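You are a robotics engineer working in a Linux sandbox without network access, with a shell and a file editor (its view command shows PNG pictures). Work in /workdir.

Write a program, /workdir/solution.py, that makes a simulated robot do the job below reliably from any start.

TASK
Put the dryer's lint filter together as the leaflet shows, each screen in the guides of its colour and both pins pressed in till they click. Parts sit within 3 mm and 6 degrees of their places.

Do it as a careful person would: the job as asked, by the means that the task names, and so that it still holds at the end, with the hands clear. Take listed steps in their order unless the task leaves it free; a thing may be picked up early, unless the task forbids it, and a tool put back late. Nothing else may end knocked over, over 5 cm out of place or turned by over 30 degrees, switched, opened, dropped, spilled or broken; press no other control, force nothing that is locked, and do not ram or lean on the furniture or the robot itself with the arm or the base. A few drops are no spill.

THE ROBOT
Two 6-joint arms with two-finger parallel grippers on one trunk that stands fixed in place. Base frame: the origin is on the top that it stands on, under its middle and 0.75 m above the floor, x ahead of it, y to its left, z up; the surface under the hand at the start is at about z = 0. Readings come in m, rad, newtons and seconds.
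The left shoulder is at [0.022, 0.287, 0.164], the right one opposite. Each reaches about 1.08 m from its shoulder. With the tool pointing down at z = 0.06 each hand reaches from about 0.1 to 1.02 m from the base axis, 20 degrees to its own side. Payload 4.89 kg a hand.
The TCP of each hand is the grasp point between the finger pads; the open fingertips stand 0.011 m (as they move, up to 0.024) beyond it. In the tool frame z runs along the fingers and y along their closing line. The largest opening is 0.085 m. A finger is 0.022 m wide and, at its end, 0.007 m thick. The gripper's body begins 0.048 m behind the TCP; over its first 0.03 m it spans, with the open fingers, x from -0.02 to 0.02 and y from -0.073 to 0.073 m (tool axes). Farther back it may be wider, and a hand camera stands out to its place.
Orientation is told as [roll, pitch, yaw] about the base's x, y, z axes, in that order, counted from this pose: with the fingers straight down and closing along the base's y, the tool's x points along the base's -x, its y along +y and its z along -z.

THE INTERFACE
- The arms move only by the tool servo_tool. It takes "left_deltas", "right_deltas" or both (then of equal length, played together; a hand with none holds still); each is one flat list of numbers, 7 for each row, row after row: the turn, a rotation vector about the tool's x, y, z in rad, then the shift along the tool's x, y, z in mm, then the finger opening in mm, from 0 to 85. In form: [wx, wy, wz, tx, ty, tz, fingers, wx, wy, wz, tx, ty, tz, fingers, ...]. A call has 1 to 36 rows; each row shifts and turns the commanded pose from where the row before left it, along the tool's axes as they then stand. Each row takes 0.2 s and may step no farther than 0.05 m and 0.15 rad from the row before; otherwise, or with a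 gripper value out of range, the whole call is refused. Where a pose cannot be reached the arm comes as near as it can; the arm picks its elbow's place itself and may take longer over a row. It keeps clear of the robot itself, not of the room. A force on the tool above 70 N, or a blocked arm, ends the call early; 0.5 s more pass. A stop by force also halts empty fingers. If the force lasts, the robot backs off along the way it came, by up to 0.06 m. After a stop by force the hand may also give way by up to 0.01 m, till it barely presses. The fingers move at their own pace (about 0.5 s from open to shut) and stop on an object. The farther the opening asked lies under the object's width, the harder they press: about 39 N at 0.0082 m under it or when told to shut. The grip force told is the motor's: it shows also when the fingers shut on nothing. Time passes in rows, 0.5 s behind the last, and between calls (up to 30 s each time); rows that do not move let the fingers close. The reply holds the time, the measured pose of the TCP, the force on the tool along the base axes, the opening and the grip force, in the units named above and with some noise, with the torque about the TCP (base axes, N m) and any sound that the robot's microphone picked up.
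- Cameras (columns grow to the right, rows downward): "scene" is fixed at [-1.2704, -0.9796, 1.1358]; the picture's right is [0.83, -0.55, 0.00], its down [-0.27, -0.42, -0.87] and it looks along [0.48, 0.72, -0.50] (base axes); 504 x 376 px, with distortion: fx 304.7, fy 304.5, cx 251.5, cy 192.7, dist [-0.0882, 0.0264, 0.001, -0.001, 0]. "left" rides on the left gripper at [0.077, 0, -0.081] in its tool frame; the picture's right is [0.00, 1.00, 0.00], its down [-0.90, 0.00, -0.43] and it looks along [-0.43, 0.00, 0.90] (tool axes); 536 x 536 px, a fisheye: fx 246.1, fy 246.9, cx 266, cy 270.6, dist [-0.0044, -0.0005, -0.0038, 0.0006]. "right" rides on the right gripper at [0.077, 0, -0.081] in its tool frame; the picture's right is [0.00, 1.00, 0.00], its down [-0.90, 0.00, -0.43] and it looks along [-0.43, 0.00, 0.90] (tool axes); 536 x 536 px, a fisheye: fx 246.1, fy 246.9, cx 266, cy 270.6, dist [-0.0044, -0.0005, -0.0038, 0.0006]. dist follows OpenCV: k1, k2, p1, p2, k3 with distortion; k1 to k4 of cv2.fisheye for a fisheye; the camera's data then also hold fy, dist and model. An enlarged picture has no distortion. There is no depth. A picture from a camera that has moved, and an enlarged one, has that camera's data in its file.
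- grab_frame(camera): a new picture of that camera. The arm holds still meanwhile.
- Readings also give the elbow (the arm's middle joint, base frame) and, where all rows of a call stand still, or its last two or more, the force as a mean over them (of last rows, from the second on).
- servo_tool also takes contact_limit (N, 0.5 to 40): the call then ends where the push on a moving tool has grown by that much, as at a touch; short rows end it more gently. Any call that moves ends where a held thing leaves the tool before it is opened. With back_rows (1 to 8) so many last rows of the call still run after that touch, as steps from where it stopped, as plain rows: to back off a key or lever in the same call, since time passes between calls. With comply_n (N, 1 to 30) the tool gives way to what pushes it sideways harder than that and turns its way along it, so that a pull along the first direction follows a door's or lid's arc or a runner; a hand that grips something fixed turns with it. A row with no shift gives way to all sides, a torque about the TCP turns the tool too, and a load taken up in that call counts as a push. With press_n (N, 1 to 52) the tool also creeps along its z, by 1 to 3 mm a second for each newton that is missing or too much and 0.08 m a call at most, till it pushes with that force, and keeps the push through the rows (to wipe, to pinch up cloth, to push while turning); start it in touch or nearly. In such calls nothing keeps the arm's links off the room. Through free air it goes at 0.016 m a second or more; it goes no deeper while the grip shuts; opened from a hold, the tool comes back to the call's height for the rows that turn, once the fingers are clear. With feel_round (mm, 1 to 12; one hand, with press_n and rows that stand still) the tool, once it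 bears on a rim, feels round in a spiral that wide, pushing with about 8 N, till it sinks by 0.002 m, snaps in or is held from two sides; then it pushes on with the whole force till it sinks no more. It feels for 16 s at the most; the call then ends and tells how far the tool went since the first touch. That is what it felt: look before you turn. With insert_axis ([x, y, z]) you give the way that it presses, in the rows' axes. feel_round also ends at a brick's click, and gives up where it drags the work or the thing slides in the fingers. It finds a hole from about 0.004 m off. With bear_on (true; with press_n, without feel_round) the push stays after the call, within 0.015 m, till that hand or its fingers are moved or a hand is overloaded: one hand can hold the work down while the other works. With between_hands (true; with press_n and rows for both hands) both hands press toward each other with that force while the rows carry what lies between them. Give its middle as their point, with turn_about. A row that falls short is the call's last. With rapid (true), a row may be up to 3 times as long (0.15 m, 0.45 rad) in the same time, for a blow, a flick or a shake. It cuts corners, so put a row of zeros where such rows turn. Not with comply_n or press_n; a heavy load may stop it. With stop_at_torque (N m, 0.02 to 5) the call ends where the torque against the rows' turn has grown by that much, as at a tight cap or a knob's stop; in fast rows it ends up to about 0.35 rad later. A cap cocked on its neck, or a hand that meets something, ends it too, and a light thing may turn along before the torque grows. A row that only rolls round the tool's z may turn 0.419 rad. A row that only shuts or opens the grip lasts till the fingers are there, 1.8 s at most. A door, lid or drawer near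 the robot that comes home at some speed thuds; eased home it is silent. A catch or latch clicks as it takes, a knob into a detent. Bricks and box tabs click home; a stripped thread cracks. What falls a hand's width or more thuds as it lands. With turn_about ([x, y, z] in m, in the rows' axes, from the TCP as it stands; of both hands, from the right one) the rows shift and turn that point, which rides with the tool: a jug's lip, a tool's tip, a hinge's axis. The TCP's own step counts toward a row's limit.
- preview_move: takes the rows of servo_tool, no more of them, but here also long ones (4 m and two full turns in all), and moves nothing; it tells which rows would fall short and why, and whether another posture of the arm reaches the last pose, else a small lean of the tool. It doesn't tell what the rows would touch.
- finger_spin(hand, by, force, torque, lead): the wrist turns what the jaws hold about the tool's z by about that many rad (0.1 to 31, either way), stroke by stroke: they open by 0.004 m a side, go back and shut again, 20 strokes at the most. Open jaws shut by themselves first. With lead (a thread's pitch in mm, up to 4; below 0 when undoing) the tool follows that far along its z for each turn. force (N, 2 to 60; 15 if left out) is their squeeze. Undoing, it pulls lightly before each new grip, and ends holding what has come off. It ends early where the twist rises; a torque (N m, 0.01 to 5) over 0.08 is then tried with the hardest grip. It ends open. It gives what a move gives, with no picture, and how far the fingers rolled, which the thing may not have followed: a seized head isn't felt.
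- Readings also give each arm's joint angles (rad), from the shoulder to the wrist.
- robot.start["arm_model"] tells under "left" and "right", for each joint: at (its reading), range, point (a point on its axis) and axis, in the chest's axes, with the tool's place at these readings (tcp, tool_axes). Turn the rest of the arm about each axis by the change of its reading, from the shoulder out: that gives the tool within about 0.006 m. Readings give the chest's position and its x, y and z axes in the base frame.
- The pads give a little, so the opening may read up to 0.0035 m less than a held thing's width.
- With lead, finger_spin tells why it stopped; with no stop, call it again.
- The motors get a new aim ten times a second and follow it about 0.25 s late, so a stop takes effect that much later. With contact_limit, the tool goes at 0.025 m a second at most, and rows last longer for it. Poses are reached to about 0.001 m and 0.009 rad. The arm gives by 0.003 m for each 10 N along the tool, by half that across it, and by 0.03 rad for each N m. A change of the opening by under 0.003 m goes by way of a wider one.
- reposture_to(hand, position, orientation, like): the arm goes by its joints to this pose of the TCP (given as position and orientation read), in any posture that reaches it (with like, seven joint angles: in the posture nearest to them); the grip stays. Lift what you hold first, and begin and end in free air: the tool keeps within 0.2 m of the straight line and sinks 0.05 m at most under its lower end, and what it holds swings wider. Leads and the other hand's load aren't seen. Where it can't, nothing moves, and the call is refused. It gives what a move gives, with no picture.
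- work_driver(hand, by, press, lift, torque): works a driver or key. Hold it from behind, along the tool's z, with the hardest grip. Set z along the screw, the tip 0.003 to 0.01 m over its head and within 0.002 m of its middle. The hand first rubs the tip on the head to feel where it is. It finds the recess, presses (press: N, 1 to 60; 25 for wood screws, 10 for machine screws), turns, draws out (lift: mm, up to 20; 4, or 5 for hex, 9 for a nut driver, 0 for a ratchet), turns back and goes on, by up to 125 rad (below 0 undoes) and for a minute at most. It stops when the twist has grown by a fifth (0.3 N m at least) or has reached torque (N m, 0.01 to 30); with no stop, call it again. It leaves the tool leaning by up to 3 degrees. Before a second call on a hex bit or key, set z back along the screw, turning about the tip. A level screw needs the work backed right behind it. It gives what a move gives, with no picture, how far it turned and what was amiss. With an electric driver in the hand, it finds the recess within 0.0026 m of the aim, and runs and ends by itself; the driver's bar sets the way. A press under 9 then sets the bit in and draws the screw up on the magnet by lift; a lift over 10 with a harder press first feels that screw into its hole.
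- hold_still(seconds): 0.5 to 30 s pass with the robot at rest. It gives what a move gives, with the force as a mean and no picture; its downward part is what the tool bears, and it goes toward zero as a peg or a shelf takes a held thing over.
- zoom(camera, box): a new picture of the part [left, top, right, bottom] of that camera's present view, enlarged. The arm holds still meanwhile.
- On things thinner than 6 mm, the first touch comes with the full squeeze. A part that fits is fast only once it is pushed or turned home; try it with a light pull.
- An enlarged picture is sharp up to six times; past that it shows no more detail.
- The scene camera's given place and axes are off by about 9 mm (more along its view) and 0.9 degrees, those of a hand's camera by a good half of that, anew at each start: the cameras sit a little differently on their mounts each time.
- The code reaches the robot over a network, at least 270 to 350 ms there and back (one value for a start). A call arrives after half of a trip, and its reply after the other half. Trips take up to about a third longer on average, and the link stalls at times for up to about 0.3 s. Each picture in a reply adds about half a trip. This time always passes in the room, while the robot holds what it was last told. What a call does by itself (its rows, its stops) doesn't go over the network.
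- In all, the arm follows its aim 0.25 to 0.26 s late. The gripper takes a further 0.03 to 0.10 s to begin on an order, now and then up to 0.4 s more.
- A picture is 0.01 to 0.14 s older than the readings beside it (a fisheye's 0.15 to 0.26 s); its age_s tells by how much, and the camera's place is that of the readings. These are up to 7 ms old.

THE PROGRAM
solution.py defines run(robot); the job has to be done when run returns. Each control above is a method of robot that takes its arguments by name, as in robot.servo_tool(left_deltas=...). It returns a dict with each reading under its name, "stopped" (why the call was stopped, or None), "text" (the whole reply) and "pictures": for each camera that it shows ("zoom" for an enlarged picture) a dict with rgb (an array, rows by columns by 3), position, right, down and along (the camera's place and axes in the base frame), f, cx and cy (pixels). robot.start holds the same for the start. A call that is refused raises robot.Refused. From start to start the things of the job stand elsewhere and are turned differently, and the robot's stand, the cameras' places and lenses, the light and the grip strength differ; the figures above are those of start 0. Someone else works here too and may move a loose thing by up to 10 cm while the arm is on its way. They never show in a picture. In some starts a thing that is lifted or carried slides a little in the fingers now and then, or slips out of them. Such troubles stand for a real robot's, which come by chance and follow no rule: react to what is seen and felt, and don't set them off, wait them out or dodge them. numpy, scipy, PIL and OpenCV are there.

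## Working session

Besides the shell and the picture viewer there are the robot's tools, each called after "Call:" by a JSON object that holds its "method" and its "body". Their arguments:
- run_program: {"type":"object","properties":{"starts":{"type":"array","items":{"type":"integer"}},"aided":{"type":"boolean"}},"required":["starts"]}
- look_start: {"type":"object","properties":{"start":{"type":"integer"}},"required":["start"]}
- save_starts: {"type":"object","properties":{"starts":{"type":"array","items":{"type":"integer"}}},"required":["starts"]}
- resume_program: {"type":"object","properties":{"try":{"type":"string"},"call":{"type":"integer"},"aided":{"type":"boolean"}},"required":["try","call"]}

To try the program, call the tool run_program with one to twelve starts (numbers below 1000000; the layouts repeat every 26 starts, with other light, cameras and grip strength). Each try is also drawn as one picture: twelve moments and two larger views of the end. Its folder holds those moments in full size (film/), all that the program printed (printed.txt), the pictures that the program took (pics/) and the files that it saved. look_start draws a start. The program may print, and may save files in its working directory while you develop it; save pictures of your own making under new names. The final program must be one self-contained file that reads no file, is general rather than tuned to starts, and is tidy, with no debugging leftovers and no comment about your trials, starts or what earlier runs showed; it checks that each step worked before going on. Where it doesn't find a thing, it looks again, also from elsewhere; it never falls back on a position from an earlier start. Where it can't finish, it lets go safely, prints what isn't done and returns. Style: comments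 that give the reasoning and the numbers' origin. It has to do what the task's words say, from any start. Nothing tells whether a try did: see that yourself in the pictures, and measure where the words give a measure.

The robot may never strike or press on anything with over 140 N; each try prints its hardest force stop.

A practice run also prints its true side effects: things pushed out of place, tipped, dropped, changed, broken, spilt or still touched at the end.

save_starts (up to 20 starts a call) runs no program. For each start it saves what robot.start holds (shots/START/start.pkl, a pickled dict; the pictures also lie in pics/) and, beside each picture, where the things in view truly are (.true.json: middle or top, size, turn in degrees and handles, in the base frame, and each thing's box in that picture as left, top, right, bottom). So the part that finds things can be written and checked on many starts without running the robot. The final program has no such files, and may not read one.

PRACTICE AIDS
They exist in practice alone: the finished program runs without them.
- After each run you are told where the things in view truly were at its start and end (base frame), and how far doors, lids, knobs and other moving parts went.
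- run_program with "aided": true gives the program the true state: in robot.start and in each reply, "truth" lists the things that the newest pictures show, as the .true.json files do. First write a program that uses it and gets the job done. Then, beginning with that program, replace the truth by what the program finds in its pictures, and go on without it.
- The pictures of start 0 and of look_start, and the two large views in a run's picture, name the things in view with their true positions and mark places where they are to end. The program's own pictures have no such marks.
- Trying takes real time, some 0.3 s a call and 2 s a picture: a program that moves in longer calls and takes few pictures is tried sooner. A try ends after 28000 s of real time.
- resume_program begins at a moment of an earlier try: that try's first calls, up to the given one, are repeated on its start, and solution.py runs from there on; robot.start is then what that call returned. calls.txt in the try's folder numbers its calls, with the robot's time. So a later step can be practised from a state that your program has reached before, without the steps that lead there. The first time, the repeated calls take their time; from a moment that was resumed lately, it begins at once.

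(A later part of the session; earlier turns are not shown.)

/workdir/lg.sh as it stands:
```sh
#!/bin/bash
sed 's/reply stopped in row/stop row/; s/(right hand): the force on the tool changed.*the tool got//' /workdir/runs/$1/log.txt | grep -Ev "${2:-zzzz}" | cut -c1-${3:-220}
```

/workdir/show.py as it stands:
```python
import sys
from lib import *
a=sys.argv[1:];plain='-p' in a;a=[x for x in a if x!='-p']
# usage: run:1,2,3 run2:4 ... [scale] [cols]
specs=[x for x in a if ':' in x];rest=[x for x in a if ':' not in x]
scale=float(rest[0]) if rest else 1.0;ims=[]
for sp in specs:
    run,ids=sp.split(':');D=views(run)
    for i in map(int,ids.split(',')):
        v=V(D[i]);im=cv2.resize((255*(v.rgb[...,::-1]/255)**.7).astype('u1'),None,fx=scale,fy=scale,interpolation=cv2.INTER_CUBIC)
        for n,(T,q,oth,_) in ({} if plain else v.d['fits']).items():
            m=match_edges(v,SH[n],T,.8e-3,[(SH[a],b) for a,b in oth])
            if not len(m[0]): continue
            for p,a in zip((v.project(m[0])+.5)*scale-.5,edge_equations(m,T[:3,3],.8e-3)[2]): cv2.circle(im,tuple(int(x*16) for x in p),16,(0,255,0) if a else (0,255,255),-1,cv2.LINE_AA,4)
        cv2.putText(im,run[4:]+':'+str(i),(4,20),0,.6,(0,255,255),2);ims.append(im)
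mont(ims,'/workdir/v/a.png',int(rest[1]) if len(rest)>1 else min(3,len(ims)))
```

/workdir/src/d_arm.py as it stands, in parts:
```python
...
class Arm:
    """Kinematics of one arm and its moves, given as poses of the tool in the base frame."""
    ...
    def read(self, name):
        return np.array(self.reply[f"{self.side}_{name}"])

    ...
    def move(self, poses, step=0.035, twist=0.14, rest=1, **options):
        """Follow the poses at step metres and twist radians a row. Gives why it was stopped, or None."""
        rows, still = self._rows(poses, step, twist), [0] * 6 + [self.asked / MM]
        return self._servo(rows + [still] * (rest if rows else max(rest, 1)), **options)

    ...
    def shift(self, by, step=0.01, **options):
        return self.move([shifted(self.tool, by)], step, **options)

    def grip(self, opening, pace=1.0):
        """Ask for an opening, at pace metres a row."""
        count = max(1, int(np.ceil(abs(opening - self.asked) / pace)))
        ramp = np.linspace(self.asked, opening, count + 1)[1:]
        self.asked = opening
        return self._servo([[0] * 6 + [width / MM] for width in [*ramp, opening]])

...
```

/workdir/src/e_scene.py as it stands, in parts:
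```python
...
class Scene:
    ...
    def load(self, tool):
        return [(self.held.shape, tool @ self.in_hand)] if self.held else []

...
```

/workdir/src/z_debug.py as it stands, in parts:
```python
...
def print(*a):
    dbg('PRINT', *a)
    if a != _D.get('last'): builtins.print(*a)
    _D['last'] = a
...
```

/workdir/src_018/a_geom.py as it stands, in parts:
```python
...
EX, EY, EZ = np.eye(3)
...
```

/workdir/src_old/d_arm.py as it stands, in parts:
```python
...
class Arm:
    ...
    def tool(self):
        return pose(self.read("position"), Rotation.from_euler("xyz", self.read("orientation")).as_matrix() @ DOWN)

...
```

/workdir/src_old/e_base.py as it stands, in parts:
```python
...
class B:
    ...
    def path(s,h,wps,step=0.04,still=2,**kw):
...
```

```bash
cd /workdir && python3 show.py 019_start25:77,78,79,80,84,85 0.8 3 && ls runs/019_start25 && sed -n '450,466p' runs/019_start25/calls.txt | cut -c1-250; cat src/c_view.py
```

```text
calls.txt
film
film.png
log.txt
path.pkl
pics
printed.txt
solution.py
views.pkl
450 596.5 s preview_move
451 596.9 s preview_move
452 597.4 s preview_move
453 597.8 s preview_move
454 598.3 s preview_move
455 598.8 s preview_move
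456 599.1 s preview_move
457 601.1 s servo_tool
458 604.5 s servo_tool
459 606.5 s servo_tool
460 608.7 s servo_tool
461 611.5 s servo_tool
462 612.9 s servo_tool
463 614.7 s servo_tool
464 616.3 s servo_tool
465 617.1 s preview_move
466 617.4 s preview_move
# ---------------------------------------------------------------- pictures

# Added to brightness before contrasts are taken, so that the grain of dark places isn't an edge.
DARK = 12


class View:
    """One picture with the camera's pose. mount is the correction of the camera's told pose."""

    def __init__(self, picture, mount, opening=None):
        self.picture, self.mount = picture, mount
        self.rgb = np.asarray(picture["rgb"], np.float32)
        axes = np.array([picture["right"], picture["down"], picture["along"]], float).T
        self.told = pose(picture["position"], turn(turn_of(axes)))
        self.tool = self.told @ inv(CAMERA)
        self.fingers = None if opening is None else gripper(round(opening, 3))
        self.focal = np.array([picture["f"], picture.get("fy", picture["f"])], float)
        self.centre = np.array([picture["cx"], picture["cy"]], float)
        self.fisheye = picture.get("model") == "fisheye"
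        self._layers, self._nearest = {}, {}

    @property
    def camera(self):
        return self.told @ self.mount

    @property
    def eye(self):
        return self.camera[:3, 3]

    def project(self, points):
        local = carry(inv(self.camera), points)
        if not self.fisheye:
            return local[..., :2] / np.maximum(local[..., 2:], 1e-4) * self.focal + self.centre
        off_axis = np.linalg.norm(local[..., :2], axis=-1, keepdims=True) + 1e-12
        angle = np.arctan2(off_axis, local[..., 2:])
        angle = angle * np.polyval(np.r_[self.picture["dist"][::-1], 1], np.minimum(angle, 1.5) ** 2)
        return local[..., :2] / off_axis * angle * self.focal + self.centre

    def ray(self, pixels):
        plane = (np.asarray(pixels, float) - self.centre) / self.focal
        if self.fisheye:
            bent = np.linalg.norm(plane, axis=-1, keepdims=True) + 1e-12
            plane = plane / bent * np.tan(bent / np.polyval(np.r_[self.picture["dist"][::-1], 1], bent ** 2))
        return unit(np.concatenate([plane, np.ones_like(plane[..., :1])], -1)) @ self.camera[:3, :3].T

    def on_level(self, pixel, z):
        ray = self.ray(pixel)
        return self.eye + ray * (z - self.eye[2]) / min(ray[2], -1e-3)

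    def in_frame(self, pixels, border=4):
        size = np.array(self.rgb.shape[1::-1])
        inside = np.all((pixels > border) & (pixels < size - 1 - border), axis=-1)
        if self.fisheye:
            inside &= np.linalg.norm(pixels - size / 2, axis=-1) < size[0] / 2 - border
        return inside

    def shows(self, points, others=()):
        """Which points are in the frame and hidden neither by the fingers nor by (shape, pose) in others."""
        seen = self.in_frame(self.project(points))
        if self.fingers is not None:
            others = [*others, (self.fingers, self.tool)]
        for shape, frame in others:
            back = inv(frame)
            seen &= ~shape.hides(carry(back, points), carry(back, self.eye), 0.8 * MM)
        return seen

    def layer(self, colour=None):
        """The picture with its grain smoothed, or each pixel's likeness to a colour."""
        if colour not in self._layers:
            smooth = cv2.GaussianBlur(self.rgb, (0, 0), 0.8)
            if colour == "black":
                smooth = -np.log(smooth[..., :2].mean(2) + DARK)
            elif colour:
                smooth = likeness(smooth, colour)
            self._layers[colour] = smooth
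        return self._layers[colour]

    def way_to(self, colour, points):
        """For each point, the shortest step that puts it on the colour in this picture."""
        if colour not in self._nearest:
            self._nearest[colour] = ndimage.distance_transform_edt(self.layer(colour) < 0.4, return_indices=True)
        distance, source = self._nearest[colour]
        pixels = np.clip(np.rint(self.project(points)), 0, len(distance) - 1).astype(int)
        at = pixels[..., 1], pixels[..., 0]
        ray, sight = self.ray(np.stack([source[1][at], source[0][at]], -1)), points - self.eye
        return (ray * np.sum(ray * sight, -1, keepdims=True) - sight) * (distance[at] > 0)[..., None]

    def sample(self, layer, pixels):
        flat = np.clip(pixels, -1e4, 1e4).astype(np.float32)
        return cv2.remap(layer, flat[..., 0], flat[..., 1], cv2.INTER_LINEAR, borderMode=cv2.BORDER_REPLICATE)


def likeness(rgb, colour):
    """0 to 1 for each pixel: how well its hue and saturation fit the colour."""
    # The counter is grey, so the pale pixels tell the camera's colour cast.
    some = rgb[::6, ::6].reshape(-1, 3)
    pale = some[(some.min(1) > 0.68 * some.max(1)) & (some.min(1) > 35) & (some.max(1) < 240)]
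    if len(pale) > 100:
        rgb = rgb / np.median(pale / pale.mean(1, keepdims=True), axis=0)
    hue, saturation, value = cv2.split(cv2.cvtColor(rgb.astype(np.float32), cv2.COLOR_RGB2HSV))
    middle, spread, least = COLOURS[colour]
    off = np.abs((hue - middle + 180) % 360 - 180)
    return (np.clip((spread - off) / 6 + 0.5, 0, 1) * np.clip((saturation - least) / 0.25 + 0.5, 0, 1)
            * np.clip((saturation * value - 4) / 6, 0, 1))


# ---------------------------------------------------------------- fitting shapes to pictures

# Slack for refine: a thing known to stand level at its height, and one that may lie anyhow.
LEVEL = (0.01, 0.01, 1e-6, 1e-5, 1e-5, 0.1)
LOOSE = (0.01, 0.01, 0.01, 0.15, 0.15, 0.15)
# Till the camera is calibrated, a level thing may seem to hover or lean a little.
NEARLY_LEVEL = (0.01, 0.01, 0.002, 0.01, 0.01, 0.1)


def match_edges(view, shape, frame, reach, others=()):
    """Look for each visible edge point of the shape within reach (m) across its edge.

    Gives the points, the directions searched, the offsets found (m), their weights (0: no edge
    there) and the size of a pixel at each point (m).
    """
    eye = carry(inv(frame), view.eye)
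    points, across, _ = shape.outline(eye)
    # A coloured edge needs another colour behind it, so its line of sight is tested further on too.
    tested = eye + 2 * (points + across * 0.5 * MM - eye) if shape.colour else points
    # The solids are shrunk by the edges' rounding so that an edge doesn't hide itself.
    free = ~shape.hides(tested, eye, -0.3 * shape.edges[:, 9].max() - 0.25 * MM)
    points, across = carry(frame, points[free]), across[free] @ frame[:3, :3].T
    seen = view.shows(points, others)
    points, across = points[seen], across[seen]
    if len(points) == 0:
        return points, across, np.zeros(0), np.zeros(0), np.zeros(0)
    along = np.cross(across, unit(view.eye - points))
    pixels = view.project(points)
    tangent = unit(view.project(points + along * 1e-4) - pixels)
    step = (view.project(points + across * 1e-4) - pixels) / 1e-4
    step -= tangent * np.sum(step * tangent, 1, keepdims=True)
    grain = 1 / np.linalg.norm(step, axis=1)
    span = np.clip(reach / grain, 2.0, 60.0)
    offsets = np.arange(-np.ceil(span.max()) - 3, np.ceil(span.max()) + 3.1, 0.5)
    line = pixels[:, None] + unit(step)[:, None] * offsets[:, None]

    def profile(colour):
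        return sum(view.sample(view.layer(colour), line + k * tangent[:, None]) for k in (-1.5, 0, 1.5)) / 3

    shade = profile(None)
    shade /= shade.mean(1, keepdims=True) + DARK
    slope = np.sqrt(np.mean((shade[:, 3:-7] - shade[:, 7:-3]) ** 2, axis=2)) / 2
    if shape.colour:
        # Of a coloured part only those steps count across which its colour fades outward.
        tint = profile(shape.colour)
        slope *= np.clip(3 * (tint[:, :-10] - tint[:, 10:]) - 0.2, 0, 1)
    offsets = offsets[5:-5]
    middle = slope[:, 1:-1]
    peaks = (middle >= slope[:, :-2]) & (middle > slope[:, 2:]) & (np.abs(offsets[1:-1]) <= span[:, None])
    faint = 0.012 if shape.colour is None else 0.025
    merit = peaks * middle / (middle + 4 * faint) * np.exp(-(offsets[1:-1] / span[:, None]) ** 2)
    best = merit.argmax(1) + 1
    before, top, after = (slope[np.arange(len(best)), best + k] for k in (-1, 0, 1))
    found = offsets[best] + 0.25 * np.clip((after - before) / (2 * top - before - after + 1e-9), -1, 1)
    weight = np.where(merit.max(1) > 0, np.clip(top / faint - 1, 0, 1), 0)
    return points, across, found * grain, weight, grain


def edge_equations(match, centre, reach):
    """Weighted linear equations for a step of the shape about centre, and which points already agree."""
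    points, across, offset, weight, grain = match
    noise = np.hypot(0.5 * grain, 0.15 * MM)
    trust = np.sqrt(weight / (1 + (offset / np.maximum(0.5 * reach, 1.5 * noise)) ** 2)) / noise
    rows = np.c_[across, np.cross(points - centre, across)] * trust[:, None]
    return rows, offset * trust, (weight > 0.3) & (np.abs(offset) < 3 * noise)


def refine(views, shape, frame, slack, reaches=(3, 2, 1.2, 0.8, 0.8), others=(), pivot=None):
    """Fit the shape's pose to the views. Gives it with the share of edge points that agree.

    slack is how far the pose may be expected to change: 3 shifts (m) along and 3 turns (rad) about
    the axes of pivot, or else the base's axes through the shape. reaches (mm) is the search width
    of each round.
    """
    pivot = pose(frame[:3, 3]) if pivot is None else pivot
    # Neighbouring edge points err together, so the prior counts as much as 16 of them.
    stiff = 4 / np.asarray(slack, float)
    start, change, agree = inv(pivot) @ frame, np.eye(4), np.zeros(1)
    for reach in np.array(reaches) * MM:
        parts = [edge_equations(match_edges(view, shape, frame, reach, others), (pivot @ change)[:3, 3], reach)
                 for view in views]
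        rows, sides, agree = (np.concatenate(column) for column in zip(*parts))
        if len(agree) < 12:
            return frame, 0.0
        rows = np.vstack([rows @ np.kron(np.eye(2), pivot[:3, :3]), np.diag(stiff)])
        change = nudged(change, np.linalg.lstsq(rows, np.r_[sides, stiff * gap(change, np.eye(4))], rcond=None)[0])
        frame = pivot @ change @ start
    return frame, float(agree.mean())


def track(view, shape, frame, slack, others):
    """Like refine, from several starts: the housing's many parallel edges can each pass for their neighbour."""
    fits = [refine([view], shape, frame, slack, (1.2, 0.8, 0.6, 0.6), others)]
    fits += [refine([view], shape, frame @ pose([x * MM, y * MM, 0]), slack, (4, 2.5, 1.5, 1, 0.6, 0.6), others)
             for x, y in ((0, 0), (3, 3), (-3, 3), (3, -3), (-3, -3))]
    return max(fits, key=lambda fit: fit[1])


def edge_field(rgb, faint):
    """Each pixel's edge as a complex number: up to 1 in size, at twice the angle of its slope.

    With the angle doubled, light-dark and dark-light agree, and clutter sums to nothing.
    """
    shade = np.log(rgb + DARK)
    slope = cv2.Sobel(shade, cv2.CV_32F, 1, 0) + 1j * cv2.Sobel(shade, cv2.CV_32F, 0, 1)
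    return np.mean(slope ** 2, 2) / (np.mean(np.abs(slope) ** 2, 2) + faint ** 2)


def edge_support(view, points, directions, blur):
    """From -1 to 1 for each point: whether the picture has an edge there that runs along its direction."""
    field = edge_field(cv2.GaussianBlur(view.layer(), (0, 0), blur), 0.2 * blur)
    pixels = view.project(points)
    tangent = unit(view.project(points + directions * MM) - pixels)
    columns, rows = np.moveaxis(np.clip(np.rint(pixels), 0, len(field) - 1).astype(int), -1, 0)
    return (field[rows, columns] * (tangent @ [-1j, -1]) ** 2).real * view.in_frame(pixels)


def distinct(frames, distance, count):
    """The first count frames that lie at least distance from those before them."""
    kept = []
    for frame in frames:
        if len(kept) < count and all(apart(frame, other) > distance for other in kept):
            kept.append(frame)
    return kept


def sweep(view, shape, z, top, centre, radius, cell=2 * MM, count=4):
    """Likeliest level poses (origin at height z) of a shape, by the edges on its level top (own frame)."""
    size = np.linalg.norm(shape.corners[:, :2], axis=1).max()
    half, kernel = int((radius + size) / cell) + 2, int(size / cell) + 2
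    steps = np.arange(-half, half + 1) * cell
    grid = np.stack([*np.meshgrid(centre[0] + steps, centre[1] + steps), np.full((len(steps),) * 2, z + top)], -1)
    pixels = view.project(grid)
    blur = 0.4 * cell * view.focal[0] / max(view.eye[2] - z - top, 0.05)
    field = edge_field(view.sample(cv2.GaussianBlur(view.layer(), (0, 0), blur), pixels), 0.25)
    field *= view.in_frame(pixels)
    field = np.dstack([field.real, field.imag]).astype(np.float32)
    point, first, second, _ = np.split(shape.edges, [3, 6, 9], axis=1)
    level = (np.abs(point[:, 2] - top) < 1.5 * MM) & ((first + second)[:, 2] > 0.5)
    places, normals = point[level] @ [1, 1j, 0] / cell, (first + second)[level] @ [1, 1j, 0]
    found = []
    for yaw in np.radians(np.arange(0, 180, 2.0)):
        spin = np.exp(1j * yaw)
        at, heading = places * spin + kernel * (1 + 1j), (normals * spin) ** 2
        pattern = np.zeros((2 * kernel + 1, 2 * kernel + 1, 2), np.float32)
        np.add.at(pattern, (np.rint(at.imag).astype(int), np.rint(at.real).astype(int)),
                  np.c_[heading.real, heading.imag])
        score = cv2.matchTemplate(field, pattern, cv2.TM_CCORR) / len(places)
        for _ in range(2):
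            _, best, _, (column, row) = cv2.minMaxLoc(score)
            found.append((best, pose(grid[row + kernel, column + kernel] - EZ * top, turn(EZ * yaw))))
            cv2.circle(score, (column, row), int(0.03 / cell), -1, -1)
    return distinct([frame for _, frame in sorted(found, key=lambda item: -item[0])], 0.02, count)


def find_leaflet(views, centre):
    """The pose of the leaflet, which faces the robot from behind centre, by a coarse and a fine search; or None."""
    ends = np.pad(np.array(LEAFLET_LINES) * MM, ((0, 0), (0, 0), (1, 0)))
    points = np.concatenate([np.linspace(*line, 7) for line in ends])
    directions = np.repeat(unit(ends[:, 1] - ends[:, 0]), 7, axis=0)
    best, found = 0, pose(centre + 0.22 * EX, LEAFLET_LEAN)
    for span, step, swing in ((0.26, 0.007, 0.15), (0.008, 0.002, 0.03)):
        steps = np.arange(-span, span + MM, step)
        places = found[:3, 3] + np.array(list(itertools.product(steps, steps, [0])))
        for rotation in turn(EZ * np.linspace(-swing, swing, 7)[:, None]) @ found[:3, :3]:
            support = np.mean([edge_support(view, places[:, None] + points @ rotation.T, directions @ rotation.T, 1)
                               for view in views], axis=(0, 2))
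            if support.max() > best:
                best, found = support.max(), pose(places[support.argmax()], rotation)
    dbg("leaflet", found, best)  # DBG
    # The leaflet scores about 0.5, clutter about 0.1.
    return found if best > 0.3 else None


def coloured_places(views, colour, centre, radius):
    """Clouds of points low over the counter that have the colour in two views or more, the surest first.

    Each comes with the three views that show it best.
    """
    steps = np.arange(-radius, radius, 0.005)
    grid = np.stack(np.meshgrid(centre[0] + steps, centre[1] + steps, np.arange(0.003, 0.09, 0.008)), -1)
    marks = []
    for view in views:
        pixels = view.project(grid.reshape(len(steps), -1, 3))
        marks.append(((view.sample(view.layer(colour), pixels) > 0.3) & view.in_frame(pixels)).reshape(grid.shape[:3]))
    votes = np.sum(marks, axis=0)
    labels, count = ndimage.label(ndimage.binary_dilation(votes >= 2, np.ones((2, 2, 3))))
    clouds = [(labels == label) & (votes >= 2) for label in range(1, count + 1)]
    clouds.sort(key=lambda cloud: -np.sum(4.0 ** np.minimum(votes[cloud], 3)))
    for cloud in clouds[:1 + len(views)]:
        if cloud.sum() > 15:
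            support = [-np.sum(4.0 ** votes[cloud & mark]) for mark in marks]
            yield grid[cloud], [views[k] for k in np.argsort(support)[:3]]


def settle(views, shape, cloud, others, tries=192):
    """Rough poses at which a shape lies on its colour in all views, but not on a twin of it in others.

    Many tries start in the cloud, on any face and at any heading. In each round the points of a try
    that fall beside the colour pull it toward the nearest pixel that has it. Half of the tries must
    rest flat on the counter or a board. The best try of each kind is given.
    """
    random = np.random.default_rng(0)
    point, first, second, rounding = np.split(shape.edges[random.permutation(len(shape.edges))[:48]], [3, 6, 9], 1)
    marks = point - 0.4 * rounding * (first + second)
    places = cloud[random.integers(len(cloud), size=tries)]
    turns = (turn(EZ * random.uniform(0, 2 * np.pi, (tries, 1)))
             @ Rotation.create_group("O").as_matrix()[np.arange(tries) % 24])
    resting = np.arange(tries) < tries // 2
    kinds = np.abs(turns[:, 2]).argmax(1) + 3 * resting
    for reach in np.geomspace(0.03, 0.002, 16):
        arms = marks @ turns.transpose(0, 2, 1)
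        lowest = arms[..., 2].min(1)
        places[:, 2] = np.clip(places[:, 2] + lowest, 0, np.where(resting, BOARD, 1)) - lowest
        damping = np.tile(np.r_[1, 1, 1, [np.mean(marks ** 2)] * 3] * 0.5, (tries, 1))
        damping[resting | (reach > 0.015), 3:5] = 1e3
        matrix, sides, misfit = damping[:, None] * np.eye(6), np.zeros((tries, 6, 1)), np.zeros(tries)
        for view in views:
            pull = view.way_to(shape.colour, places[:, None] + arms)
            size = np.linalg.norm(pull, axis=-1, keepdims=True)
            rows = np.concatenate([unit(pull), np.cross(arms, unit(pull))], -1)
            trust = 1 / (1 + (size / reach) ** 2)
            matrix += rows.transpose(0, 2, 1) @ (rows * trust)
            sides += rows.transpose(0, 2, 1) @ (size * trust)
            misfit -= trust.mean((1, 2))
        step = np.linalg.solve(matrix, sides)[..., 0]
        places, turns = places + step[:, :3], turn(step[:, 3:]) @ turns
    cores = (places[:, None] + 0.5 * arms).reshape(-1, 3)
    for twin in (frame for other, frame in others if other is shape):
        misfit += 10 * (shape.distance(carry(inv(twin), cores)).reshape(tries, -1).min(1) < 0)
    return [pose(places[k], turns[k]) for k in (np.argmin(misfit + 100 * (kinds != kind)) for kind in range(6))]


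def best_fit(views, shape, guesses, others=()):
    """The guess that fits the views best once refined, and its merit: the share of edges that agree."""
    found = [(None, 0.0)]
    for guess in guesses:
        frame, agree = refine(views, shape, guess, LOOSE, (8, 6, 4, 3, 2, 1.2, 0.8, 0.8), others)
        # Of poses that fit alike, one that rests on a face, on the counter or a board, is the likelier.
        tilt = np.arccos(min(1, np.abs(frame[2, :3]).max()))
        raised = np.clip(carry(frame, shape.corners)[:, 2].min() / BOARD - 1.3, 0, 1)
        found.append((frame, agree - 0.15 * tilt - 0.1 * raised))
    return max(found, key=lambda fit: fit[1])


# ---------------------------------------------------------------- the hand camera's mount

def rough_mount(view):
    """The camera's shift on its mount, by trying all within 16 mm (thrice the told error) on the pads."""
    points, across, _ = PADS.outline(CAMERA[:3, 3])
    points, across = carry(view.tool, points), across @ view.tool[:3, :3].T
    steps = np.arange(-16, 16.1, 0.8) * MM
    shifts = np.array(list(itertools.product(steps, steps, steps[::2])))
    along = unit(np.cross(across, view.eye - points))
    support = [edge_support(view, points - (some @ view.told[:3, :3].T)[:, None], along, 2).sum(1)
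               for some in np.array_split(shifts, 12)]
    return pose(shifts[np.argmax(np.concatenate(support))])


def fit_mount(mount, pad_views, housing_views):
    """Correct mount, which the views share, in place. housing_views pairs each view with a rough pose.

    The pads fix the camera's place on the hand, and the housing, standing level on the counter, its
    slant. The housing's place is left free in each view, since it may be moved between them.
    """
    frames = [view.tool for view in pad_views] + [frame for _, frame in housing_views]
    views = pad_views + [view for view, _ in housing_views]
    stiff = 4 / np.array([0.006] * 3 + [0.01] * 3)
    for reach in (3, 3, 2, 2, 1.5, 1.5, 1.2, 1, 1, 0.8, 0.8, 0.8):
        system = [np.c_[np.diag(stiff), stiff * gap(mount, np.eye(4))]]
        for k, view in enumerate(views):
            shape, width = (PADS, 0.5 * reach * MM) if view in pad_views else (HOUSING, reach * MM)
            if shape is HOUSING:
                frames[k] = refine([view], shape, frames[k], LEVEL, [reach])[0]
            rows, sides, _ = edge_equations(match_edges(view, shape, frames[k], width), view.eye, width)
            block = np.c_[-rows @ np.kron(np.eye(2), view.told[:3, :3]), sides]
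            if shape is HOUSING:
                free = rows[:, [0, 1, 5]]
                block -= free @ np.linalg.lstsq(free, block, rcond=None)[0]
            system.append(block)
        system = np.vstack(system)
        mount[:] = nudged(mount, np.linalg.lstsq(system[:, :6], system[:, 6], rcond=None)[0])
```

View /workdir/v/a.png

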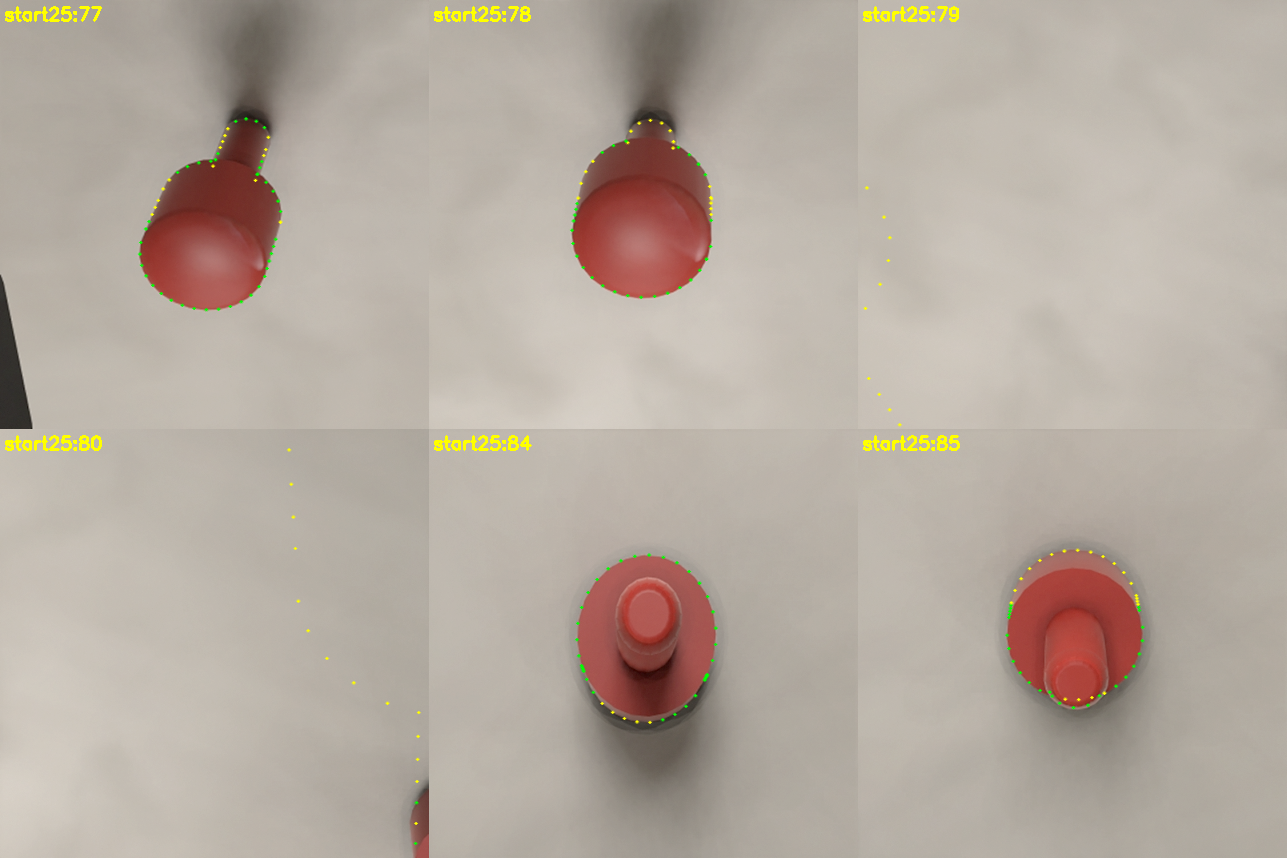

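```bash
cd /workdir && cat runs/019_start25/printed.txt | tail -30; ls runs/019_start25/film; for r in 16 20; do ./lg.sh 019_start$r 'plan|follow' 200 | awk '/seated cover/{f=1} f'; echo; done
```

```text
the hand didn't arrive (stopped in row 8 (right hand): the held thing left the tool; the commanded pose is now the measured one); looking again
the fingers missed the pin; looking again
the pin isn't where it was; looking again
no way to take the pin; looking again
not fitted: pin
00_0s.png
01_27s.png
02_73s.png
03_118s.png
04_147s.png
05_186s.png
06_233s.png
07_296s.png
08_367s.png
09_520s.png
10_644s.png
11_795s.png
508.2 v66 c350 seated cover [0.23 1.15 0.02 6.36 4.80 -0.27] 0.919 (0.919 0.609 0.915 0.919 0.923 0.832)
522.1 v68 c365 inspect pin <422.2 100.4 19.9|-0.2 0.4 70.4> 0.841 0.867
540.2 v68 c378 gripped 0.021 [0.57 -0.03 -0.80 -7.18 -1.21 4.31]
552.5 v69 c384 hold [0.12 -0.33 -0.19 1.11 -0.67 0.00] (0.706 0.686) 0.021 
557.3 v71 c387 hold [0.09 -0.39 -0.16 1.39 -0.80 0.00] (0.618 0.618) 0.021 
568.3 v72 c393   stop row 8  <278.4 119.3 84.4|179.7 -0.3 110.5> [0.50 1.00 -1.20] [0.02 -0.02 -0.04]
568.3 v72 c393 lowered 7.93 0 [0.00 0.00] [0.70 -0.64 -7.93 2.05 2.49 1.60]
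570.8 v72 c394   reply heard: snap <278.5 119.5 76.5|179.8 -0.2 110.5> [-4.30 0.60 22] [-0.15 0.06 0.00]
570.8 v72 c394 pushed <278.8 119.3 48.0|-0.0 0.3 110.3> [-4.30 0.60 22]
583.3 v74 c402 seated pin [-0.56 -0.99 0.74 0.17 -2.45 0.71] 0.926 (0.926 0.825 0.308 0.231 0.122)
597.5 v76 c417 inspect pin <377.5 351.1 18.1|-0.2 -0.4 178.0> 0.811 0.722
615.0 v76 c428 gripped 0.0207 [-0.66 -0.92 0.03 3.38 4.70 -4.06]
622.9 v77 c433 hold [0.24 0.64 -1.37 -0.93 2.13 0.11] (0.818 0.818) 0.0207 
627.8 v79 c436 hold [0.21 0.64 -1.38 -1.47 2.12 0.26] (0.795 0.795) 0.0207 
639.2 v80 c442   stop row 9  <301.6 -97.4 76.2|179.8 15.3 -70.1> [0.50 -1.00 -0.30] [0.01 0.01 -0.01]
639.2 v80 c442 lowered 0.862 0 [0.00 0.00] [-0.49 -0.49 -0.86 0.29 -0.45 6.30]
641.7 v80 c443   reply heard: snap <301.7 -97.5 75.9|179.8 15.4 -70.0> [-5.10 -1.00 21] [0.01 0.11 0.10]
641.7 v80 c443 pushed <299.4 -91.1 48.6|0.0 -0.1 110.3> [-5.10 -1.00 21]
654.4 v82 c451 seated pin [0.15 1.03 -1.03 -1.24 8.28 0.70] 0.872 (0.872 0.821 0.308 0.256 0.158)
657.8 v82 c452 PRINT the filter is together
657.8 v82 c452 real 731 cpu 60.7

595.5 v74 c429 seated cover [1.01 -0.59 0.53 -16 -2.44 1.26] 0.938 (0.938 0.631 0.921 0.594 0.79 0.938)
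605.1 v76 c442 inspect pin <384.4 39.8 20.1|-0.7 0.3 37.0> 0.842 0.913
624.1 v76 c457 gripped 0.0202 [1.84 0.08 0.98 -7.91 -5.95 -1.11]
638.2 v77 c463 hold [-0.04 2.04 -0.38 -4.00 -2.16 0.02] (0.882 0.882) 0.0202 
643.0 v79 c466 hold [0.05 1.86 -0.39 -1.60 -0.04 0.01] (0.455 0.471) 0.0202 
653.4 v80 c472   stop row 6  <208.0 -40.6 85.5|179.6 0.5 -0.1> [0.50 0.50 -3.60] [0.01 0.01 0.02]
653.4 v80 c472 lowered 7.49 0 [0.00 0.00] [-0.04 -0.98 -7.49 1.60 -2.04 1.10]
655.8 v80 c473   reply heard: snap <208.3 -40.6 78.2|179.6 0.7 0.0> [-3.20 -5.10 20] [-0.13 0.13 0.03]
655.8 v80 c473 pushed <207.9 -40.6 48.2|-0.1 0.3 0.1> [-3.20 -5.10 20]
667.4 v82 c481 seated pin [0.20 -0.46 0.81 1.82 -5.14 -1.43] 0.963 (0.963 0.872 0.263 0.211 0.103)
678.0 v84 c494 inspect pin <228.6 109.8 18.6|0.0 0.8 93.9> 0.883 0.812
695.8 v84 c507 gripped 0.0211 [0.11 -0.70 -1.12 5.26 -3.65 -0.04]
703.5 v85 c512 hold [0.49 0.03 -0.26 -1.37 1.95 -0.07] (0.763 0.763) 0.0211 
708.0 v87 c515 hold [0.31 0.05 -0.18 -0.64 -0.46 -0.03] (0.605 0.605) 0.0211 
719.6 v88 c521 lowered 0.355 0 [0.00 0.00] [-0.19 0.15 -0.36 -2.67 -2.51 2.97]
722.0 v88 c522   reply heard: snap <418.6 -41.9 75.9|180.0 0.1 179.3> [-3.30 -3.50 21] [-0.05 0.13 0.05]
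722.0 v88 c522 pushed <418.9 -41.7 47.8|-0.3 -0.1 179.3> [-3.30 -3.50 21]
735.5 v90 c530 seated pin [-0.49 1.13 0.01 -2.83 -1.54 -0.29] 0.793 (0.793 0.684 0.368 0.316 0.225)
738.8 v90 c531 PRINT the filter is together
738.8 v90 c531 real 788 cpu 63.9
```

```bash
cd /workdir && cat > /tmp/e.py <<'E'
import pickle,numpy as np
np.set_printoptions(precision=1,suppress=True,linewidth=200)
P,_=pickle.load(open('runs/019_start25/path.pkl','rb'))
for t,s,poses,asked,held in P:
    if 584<t<620: print(t,round(asked,3),[p[:3,3]*1e3 for p in poses])
E
python3 /tmp/e.py
```

```text
584.4 0.085 [array([289.9, 121.1, 134. ]), array([289.9, 121.1, 135.6]), array([250. , 121.1, 135.6]), array([250. , 116.1, 139.2]), array([250. , 111. , 142.8]), array([250. , 106. , 146.4]), array([250. , 100.9, 150. ]), array([287.2, 100.9, 150. ]), array([287.2, 100.9, 150. ])]
591.6 0.085 [array([287.2, 101.7, 151.1]), array([287.2, 101.7, 151.1]), array([287.2, 101.7, 151.1]), array([194.4,  82.2, 155.5]), array([194.4,  82.2, 155.5]), array([194.4,  82.2, 155.5])]
594.1 0.085 [array([195.2,  81.2, 155.2]), array([195.2,  81.2, 155.2]), array([195.2,  81.2, 155.2]), array([146.7, 140.1, 135.5]), array([146.7, 140.1, 135.5]), array([146.7, 140.1, 135.5])]
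601.1 0.037 [array([146.7, 140.5, 135.4]), array([146.7, 140.5, 135.5]), array([146.7, 140.5, 135.5]), array([133.8, 155.9, 135.5]), array([133.8, 155.9, 135.5]), array([133.8, 155.9, 135.5])]
604.5 0.037 [array([133.6, 155.7, 135. ]), array([133.8, 155.9,  79.5])]
606.5 0.037 [array([133.7, 155.8,  79.6]), array([133.8, 155.9,  59.5])]
608.7 0.037 [array([134.3, 156.1,  60.6]), array([133.8, 155.9,  49.5])]
614.7 0.037 [array([133.9, 155.4,  48.5]), array([133.9, 155.4, 135.5])]
```

```bash
cd /workdir && sed -n '440,452p' runs/019_start16/calls.txt; cat build.sh; cp solution.py sol_019.py; cp -r src src_019
cat src/a_geom.py src/b_parts.py src/c_view.py src/d_arm.py | grep -v '# DBG' > solution.py
cat >> solution.py <<'E'
def run(robot):
    arm=Arm(robot,'right'); arm.asked=0.012
    def t(tag):
        r=robot.grab_frame(camera='scene')
        r2=robot.grab_frame(camera='right')
        print(tag,arm.tool[:3,3].round(4),arm.opening,arm.read('wrist_force'),[(x['name'][:8],x['centre'],x.get('tilt')) for x in r2['truth'] if 'pin' in x['name'] or 'cover' in x['name']], re.findall('heard.*',arm.heard)); arm.heard=''
    t('start')
    arm.move([arm.tool],rest=3); t('rest')
    arm.grip(0.026,0.004); t('open')
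    T=arm.tool
    arm.shift(EZ*0.03); t('up')
    arm.shift(-EZ*0.03); arm.grip(0.012,0.003); t('regrip')
    for k in range(4):
        arm.shift(EZ*0.001,rest=3); t('pull')
    arm.move([arm.tool], rest=8, press_n=35, insert_axis=[float(x) for x in -arm.tool[2, :3]]); t('press')
    arm.grip(0.026,0.004); t('open')
    arm.shift(EZ*0.05); t('up')
E
```

```text
440 634.2 s servo_tool
441 636.4 s servo_tool
442 639.2 s servo_tool
443 641.7 s servo_tool
444 644.9 s servo_tool
445 646.5 s servo_tool
446 647.9 s servo_tool
447 649.6 s servo_tool
448 650.0 s preview_move
449 654.4 s servo_tool
450 654.8 s zoom
451 655.8 s zoom
452 657.8 s servo_tool
#!/bin/bash
cd /workdir
if [ "$1" = final ]; then cat src/{a_geom,b_parts,c_view,d_arm,e_scene,f_job}.py | grep -v '# DBG$' > solution.py
else cat src/{a_geom,b_parts,c_view,d_arm,e_scene,f_job,z_debug}.py > solution.py; fi
python3 -c "exec(open('/workdir/solution.py').read())" && wc -l solution.py
```

Call:
{"method": "resume_program", "body": {"try": "019_start16", "call": 443, "aided": true}}

```text
start 16: the program ran to its end; ended at 680 s after 36 calls; force stops 0; side effects: none; picture: runs/020_start16/film.png
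truly, at the start (base frame, m): filter housing middle [0.289, 0.016, 0.026], turned -85.0 degrees; orange mesh screen middle [0.365, 0.198, 0.039], turned -90.0 degrees; green mesh screen middle [0.365, 0.308, 0.039], turned -90.0 degrees; purple mesh screen middle [0.365, 0.253, 0.039], turned -90.0 degrees; filter foam block middle [0.131, 0.074, 0.03], turned -19.0 degrees; filter foam block middle [0.178, -0.043, 0.03], turned -160.0 degrees; seal frame middle [0.247, -0.26, 0.023], turned -86.0 degrees; filter cover middle [0.377, -0.252, 0.032], turned -86.0 degrees; locking pin middle [0.423, 0.101, 0.02], turned -53.0 degrees; locking pin middle [0.378, 0.35, 0.02], turned 104.0 degrees; lint filter leaflet middle [0.56, 0.018, 0.133], turned -90.0 degrees; cream trolley middle [0.488, 0.525, 0.382], turned -90.0 degrees; lint filter parts board middle [0.31, 0.253, 0.017], turned -90.0 degrees; trolley castor middle [0.307, 0.433, 0.028], turned to 0.0 degrees (shut 0.0, open 360.0); trolley wheel middle [0.302, 0.433, 0.015], turned to 0.0 degrees (shut 0.0, open 360.0); lint filter fittings board middle [0.311, -0.256, 0.01], turned -86.0 degrees
truly, at the end (base frame, m): filter housing middle [0.289, 0.013, 0.026], turned -85.0 degrees; orange mesh screen middle [0.283, 0.073, 0.038], turned -84.0 degrees; green mesh screen middle [0.289, 0.013, 0.038], turned 96.0 degrees; purple mesh screen middle [0.294, -0.046, 0.038], turned 96.0 degrees; filter foam block middle [0.291, -0.017, 0.037], turned -84.0 degrees; filter foam block middle [0.286, 0.042, 0.037], turned 96.0 degrees; seal frame middle [0.289, 0.014, 0.043], turned -84.0 degrees; filter cover middle [0.29, 0.014, 0.07], turned 95.0 degrees; locking pin middle [0.279, 0.119, 0.048],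 turned 122.0 degrees; locking pin middle [0.299, -0.092, 0.05], turned 126.0 degrees; lint filter fittings board middle [0.311, -0.256, 0.01], turned -86.0 degrees; top white drawer unit drawer middle [0.169, -0.17, -0.111], slid to 0.0 (shut 0.0, open 0.475); lint filter leaflet middle [0.56, 0.018, 0.133], turned -90.0 degrees; lint filter parts board middle [0.31, 0.253, 0.017], turned -90.0 degrees; second white drawer unit drawer middle [0.169, -0.17, -0.241], slid to 0.0 (shut 0.0, open 0.475)
truly, parts that move: trolley castor turns from 0 (shut) to 360 (open) degrees: 0 at the start, 0 to 0 on the way, 0 at the end; trolley wheel turns from 0 (shut) to 360 (open) degrees: 0 at the start, 0 to 0 on the way, 0 at the end; top white drawer unit drawer slides from 0 (shut) to 475 (open) mm: 0 at the start, 0 to 0 on the way, 0 at the end; second white drawer unit drawer slides from 0 (shut) to 475 (open) mm: 0 at the start, 0 to 0 on the way, 0 at the end; third white drawer unit drawer slides from 0 (shut) to 475 (open) mm: 0 at the start, 0 to 0 on the way, 0 at the end; trolley castor turns from 0 (shut) to 360 (open) degrees: 0 at the start, 0 to 0 on the way, 0 at the end; trolley wheel turns from 0 (shut) to 360 (open) degrees: 0 at the start, 0 to 0 on the way, 0 at the end; trolley castor turns from 0 (shut) to 360 (open) degrees: 0 at the start, 0 to 0 on the way, 0 at the end
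start [ 0.3016 -0.0976  0.076 ] 0.0211 [-4.9 -2.3 20.9] [('filter c', [0.289, 0.013, 0.07], 0), ('locking ', [0.278, 0.119, 0.048], 0), ('locking ', [0.3, -0.092, 0.049], 1)] []
rest [ 0.3017 -0.0976  0.076 ] 0.0211 [-5.  -2.1 20.1] [('filter c', [0.289, 0.013, 0.07], 0), ('locking ', [0.278, 0.119, 0.048], 0), ('locking ', [0.3, -0.092, 0.049], 1)] []
open [ 0.3017 -0.0977  0.0762] 0.0262 [-0.1 -0.1  0.2] [('filter c', [0.289, 0.013, 0.07], 0), ('locking ', [0.278, 0.119, 0.048], 0), ('locking ', [0.3, -0.092, 0.049], 0)] []
up [ 0.3017 -0.0975  0.0974] 0.0262 [ 0.3  0.1 -0.4] [('filter c', [0.289, 0.013, 0.07], 0), ('locking ', [0.278, 0.119, 0.048], 0), ('locking ', [0.3, -0.092, 0.049], 0)] []
regrip [ 0.302  -0.0976  0.0689] 0.0231 [0.4 0.9 0.9] [('filter c', [0.289, 0.013, 0.07], 0), ('locking ', [0.278, 0.119, 0.048], 0), ('locking ', [0.3, -0.092, 0.049], 0)] []
pull [ 0.3017 -0.0976  0.0695] 0.0231 [ 0.2  0.  -0.3] [('filter c', [0.289, 0.013, 0.07], 0), ('locking ', [0.278, 0.119, 0.048], 0), ('locking ', [0.3, -0.092, 0.05], 0)] []
pull [ 0.3013 -0.0974  0.0704] 0.0231 [-0.1 -0.6 -2.3] [('filter c', [0.289, 0.014, 0.07], 0), ('locking ', [0.278, 0.119, 0.048], 0), ('locking ', [0.3, -0.092, 0.05], 0)] []
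pull [ 0.3009 -0.097   0.0714] 0.0231 [-0.3  0.4 -3.3] [('filter c', [0.289, 0.014, 0.071], 1), ('locking ', [0.278, 0.119, 0.048], 1), ('locking ', [0.299, -0.091, 0.051], 1)] []
pull [ 0.3009 -0.097   0.0714] 0.0231 [ 0.6 -0.5 -1.8] [('filter c', [0.289, 0.014, 0.071], 1), ('locking ', [0.278, 0.119, 0.048], 1), ('locking ', [0.299, -0.091, 0.051], 1)] []
press [ 0.3018 -0.0968  0.0676] 0.0231 [-8.5 -4.7 34.7] [('filter c', [0.289, 0.014, 0.07], 0), ('locking ', [0.278, 0.119, 0.048], 0), ('locking ', [0.299, -0.092, 0.05], 0)] []
open [ 0.3017 -0.0971  0.0677] 0.0265 [-0.3 -0.5 -0.1] [('filter c', [0.29, 0.014, 0.07], 0), ('locking ', [0.279, 0.119, 0.048], 0), ('locking ', [0.299, -0.092, 0.05], 0)] []
up [ 0.3007 -0.0964  0.1058] 0.0265 [-0.4 -0.8 -1.5] [('filter c', [0.29, 0.014, 0.07], 0), ('locking ', [0.279, 0.119, 0.048], 0), ('locking ', [0.299, -0.092, 0.05], 0)] []
```

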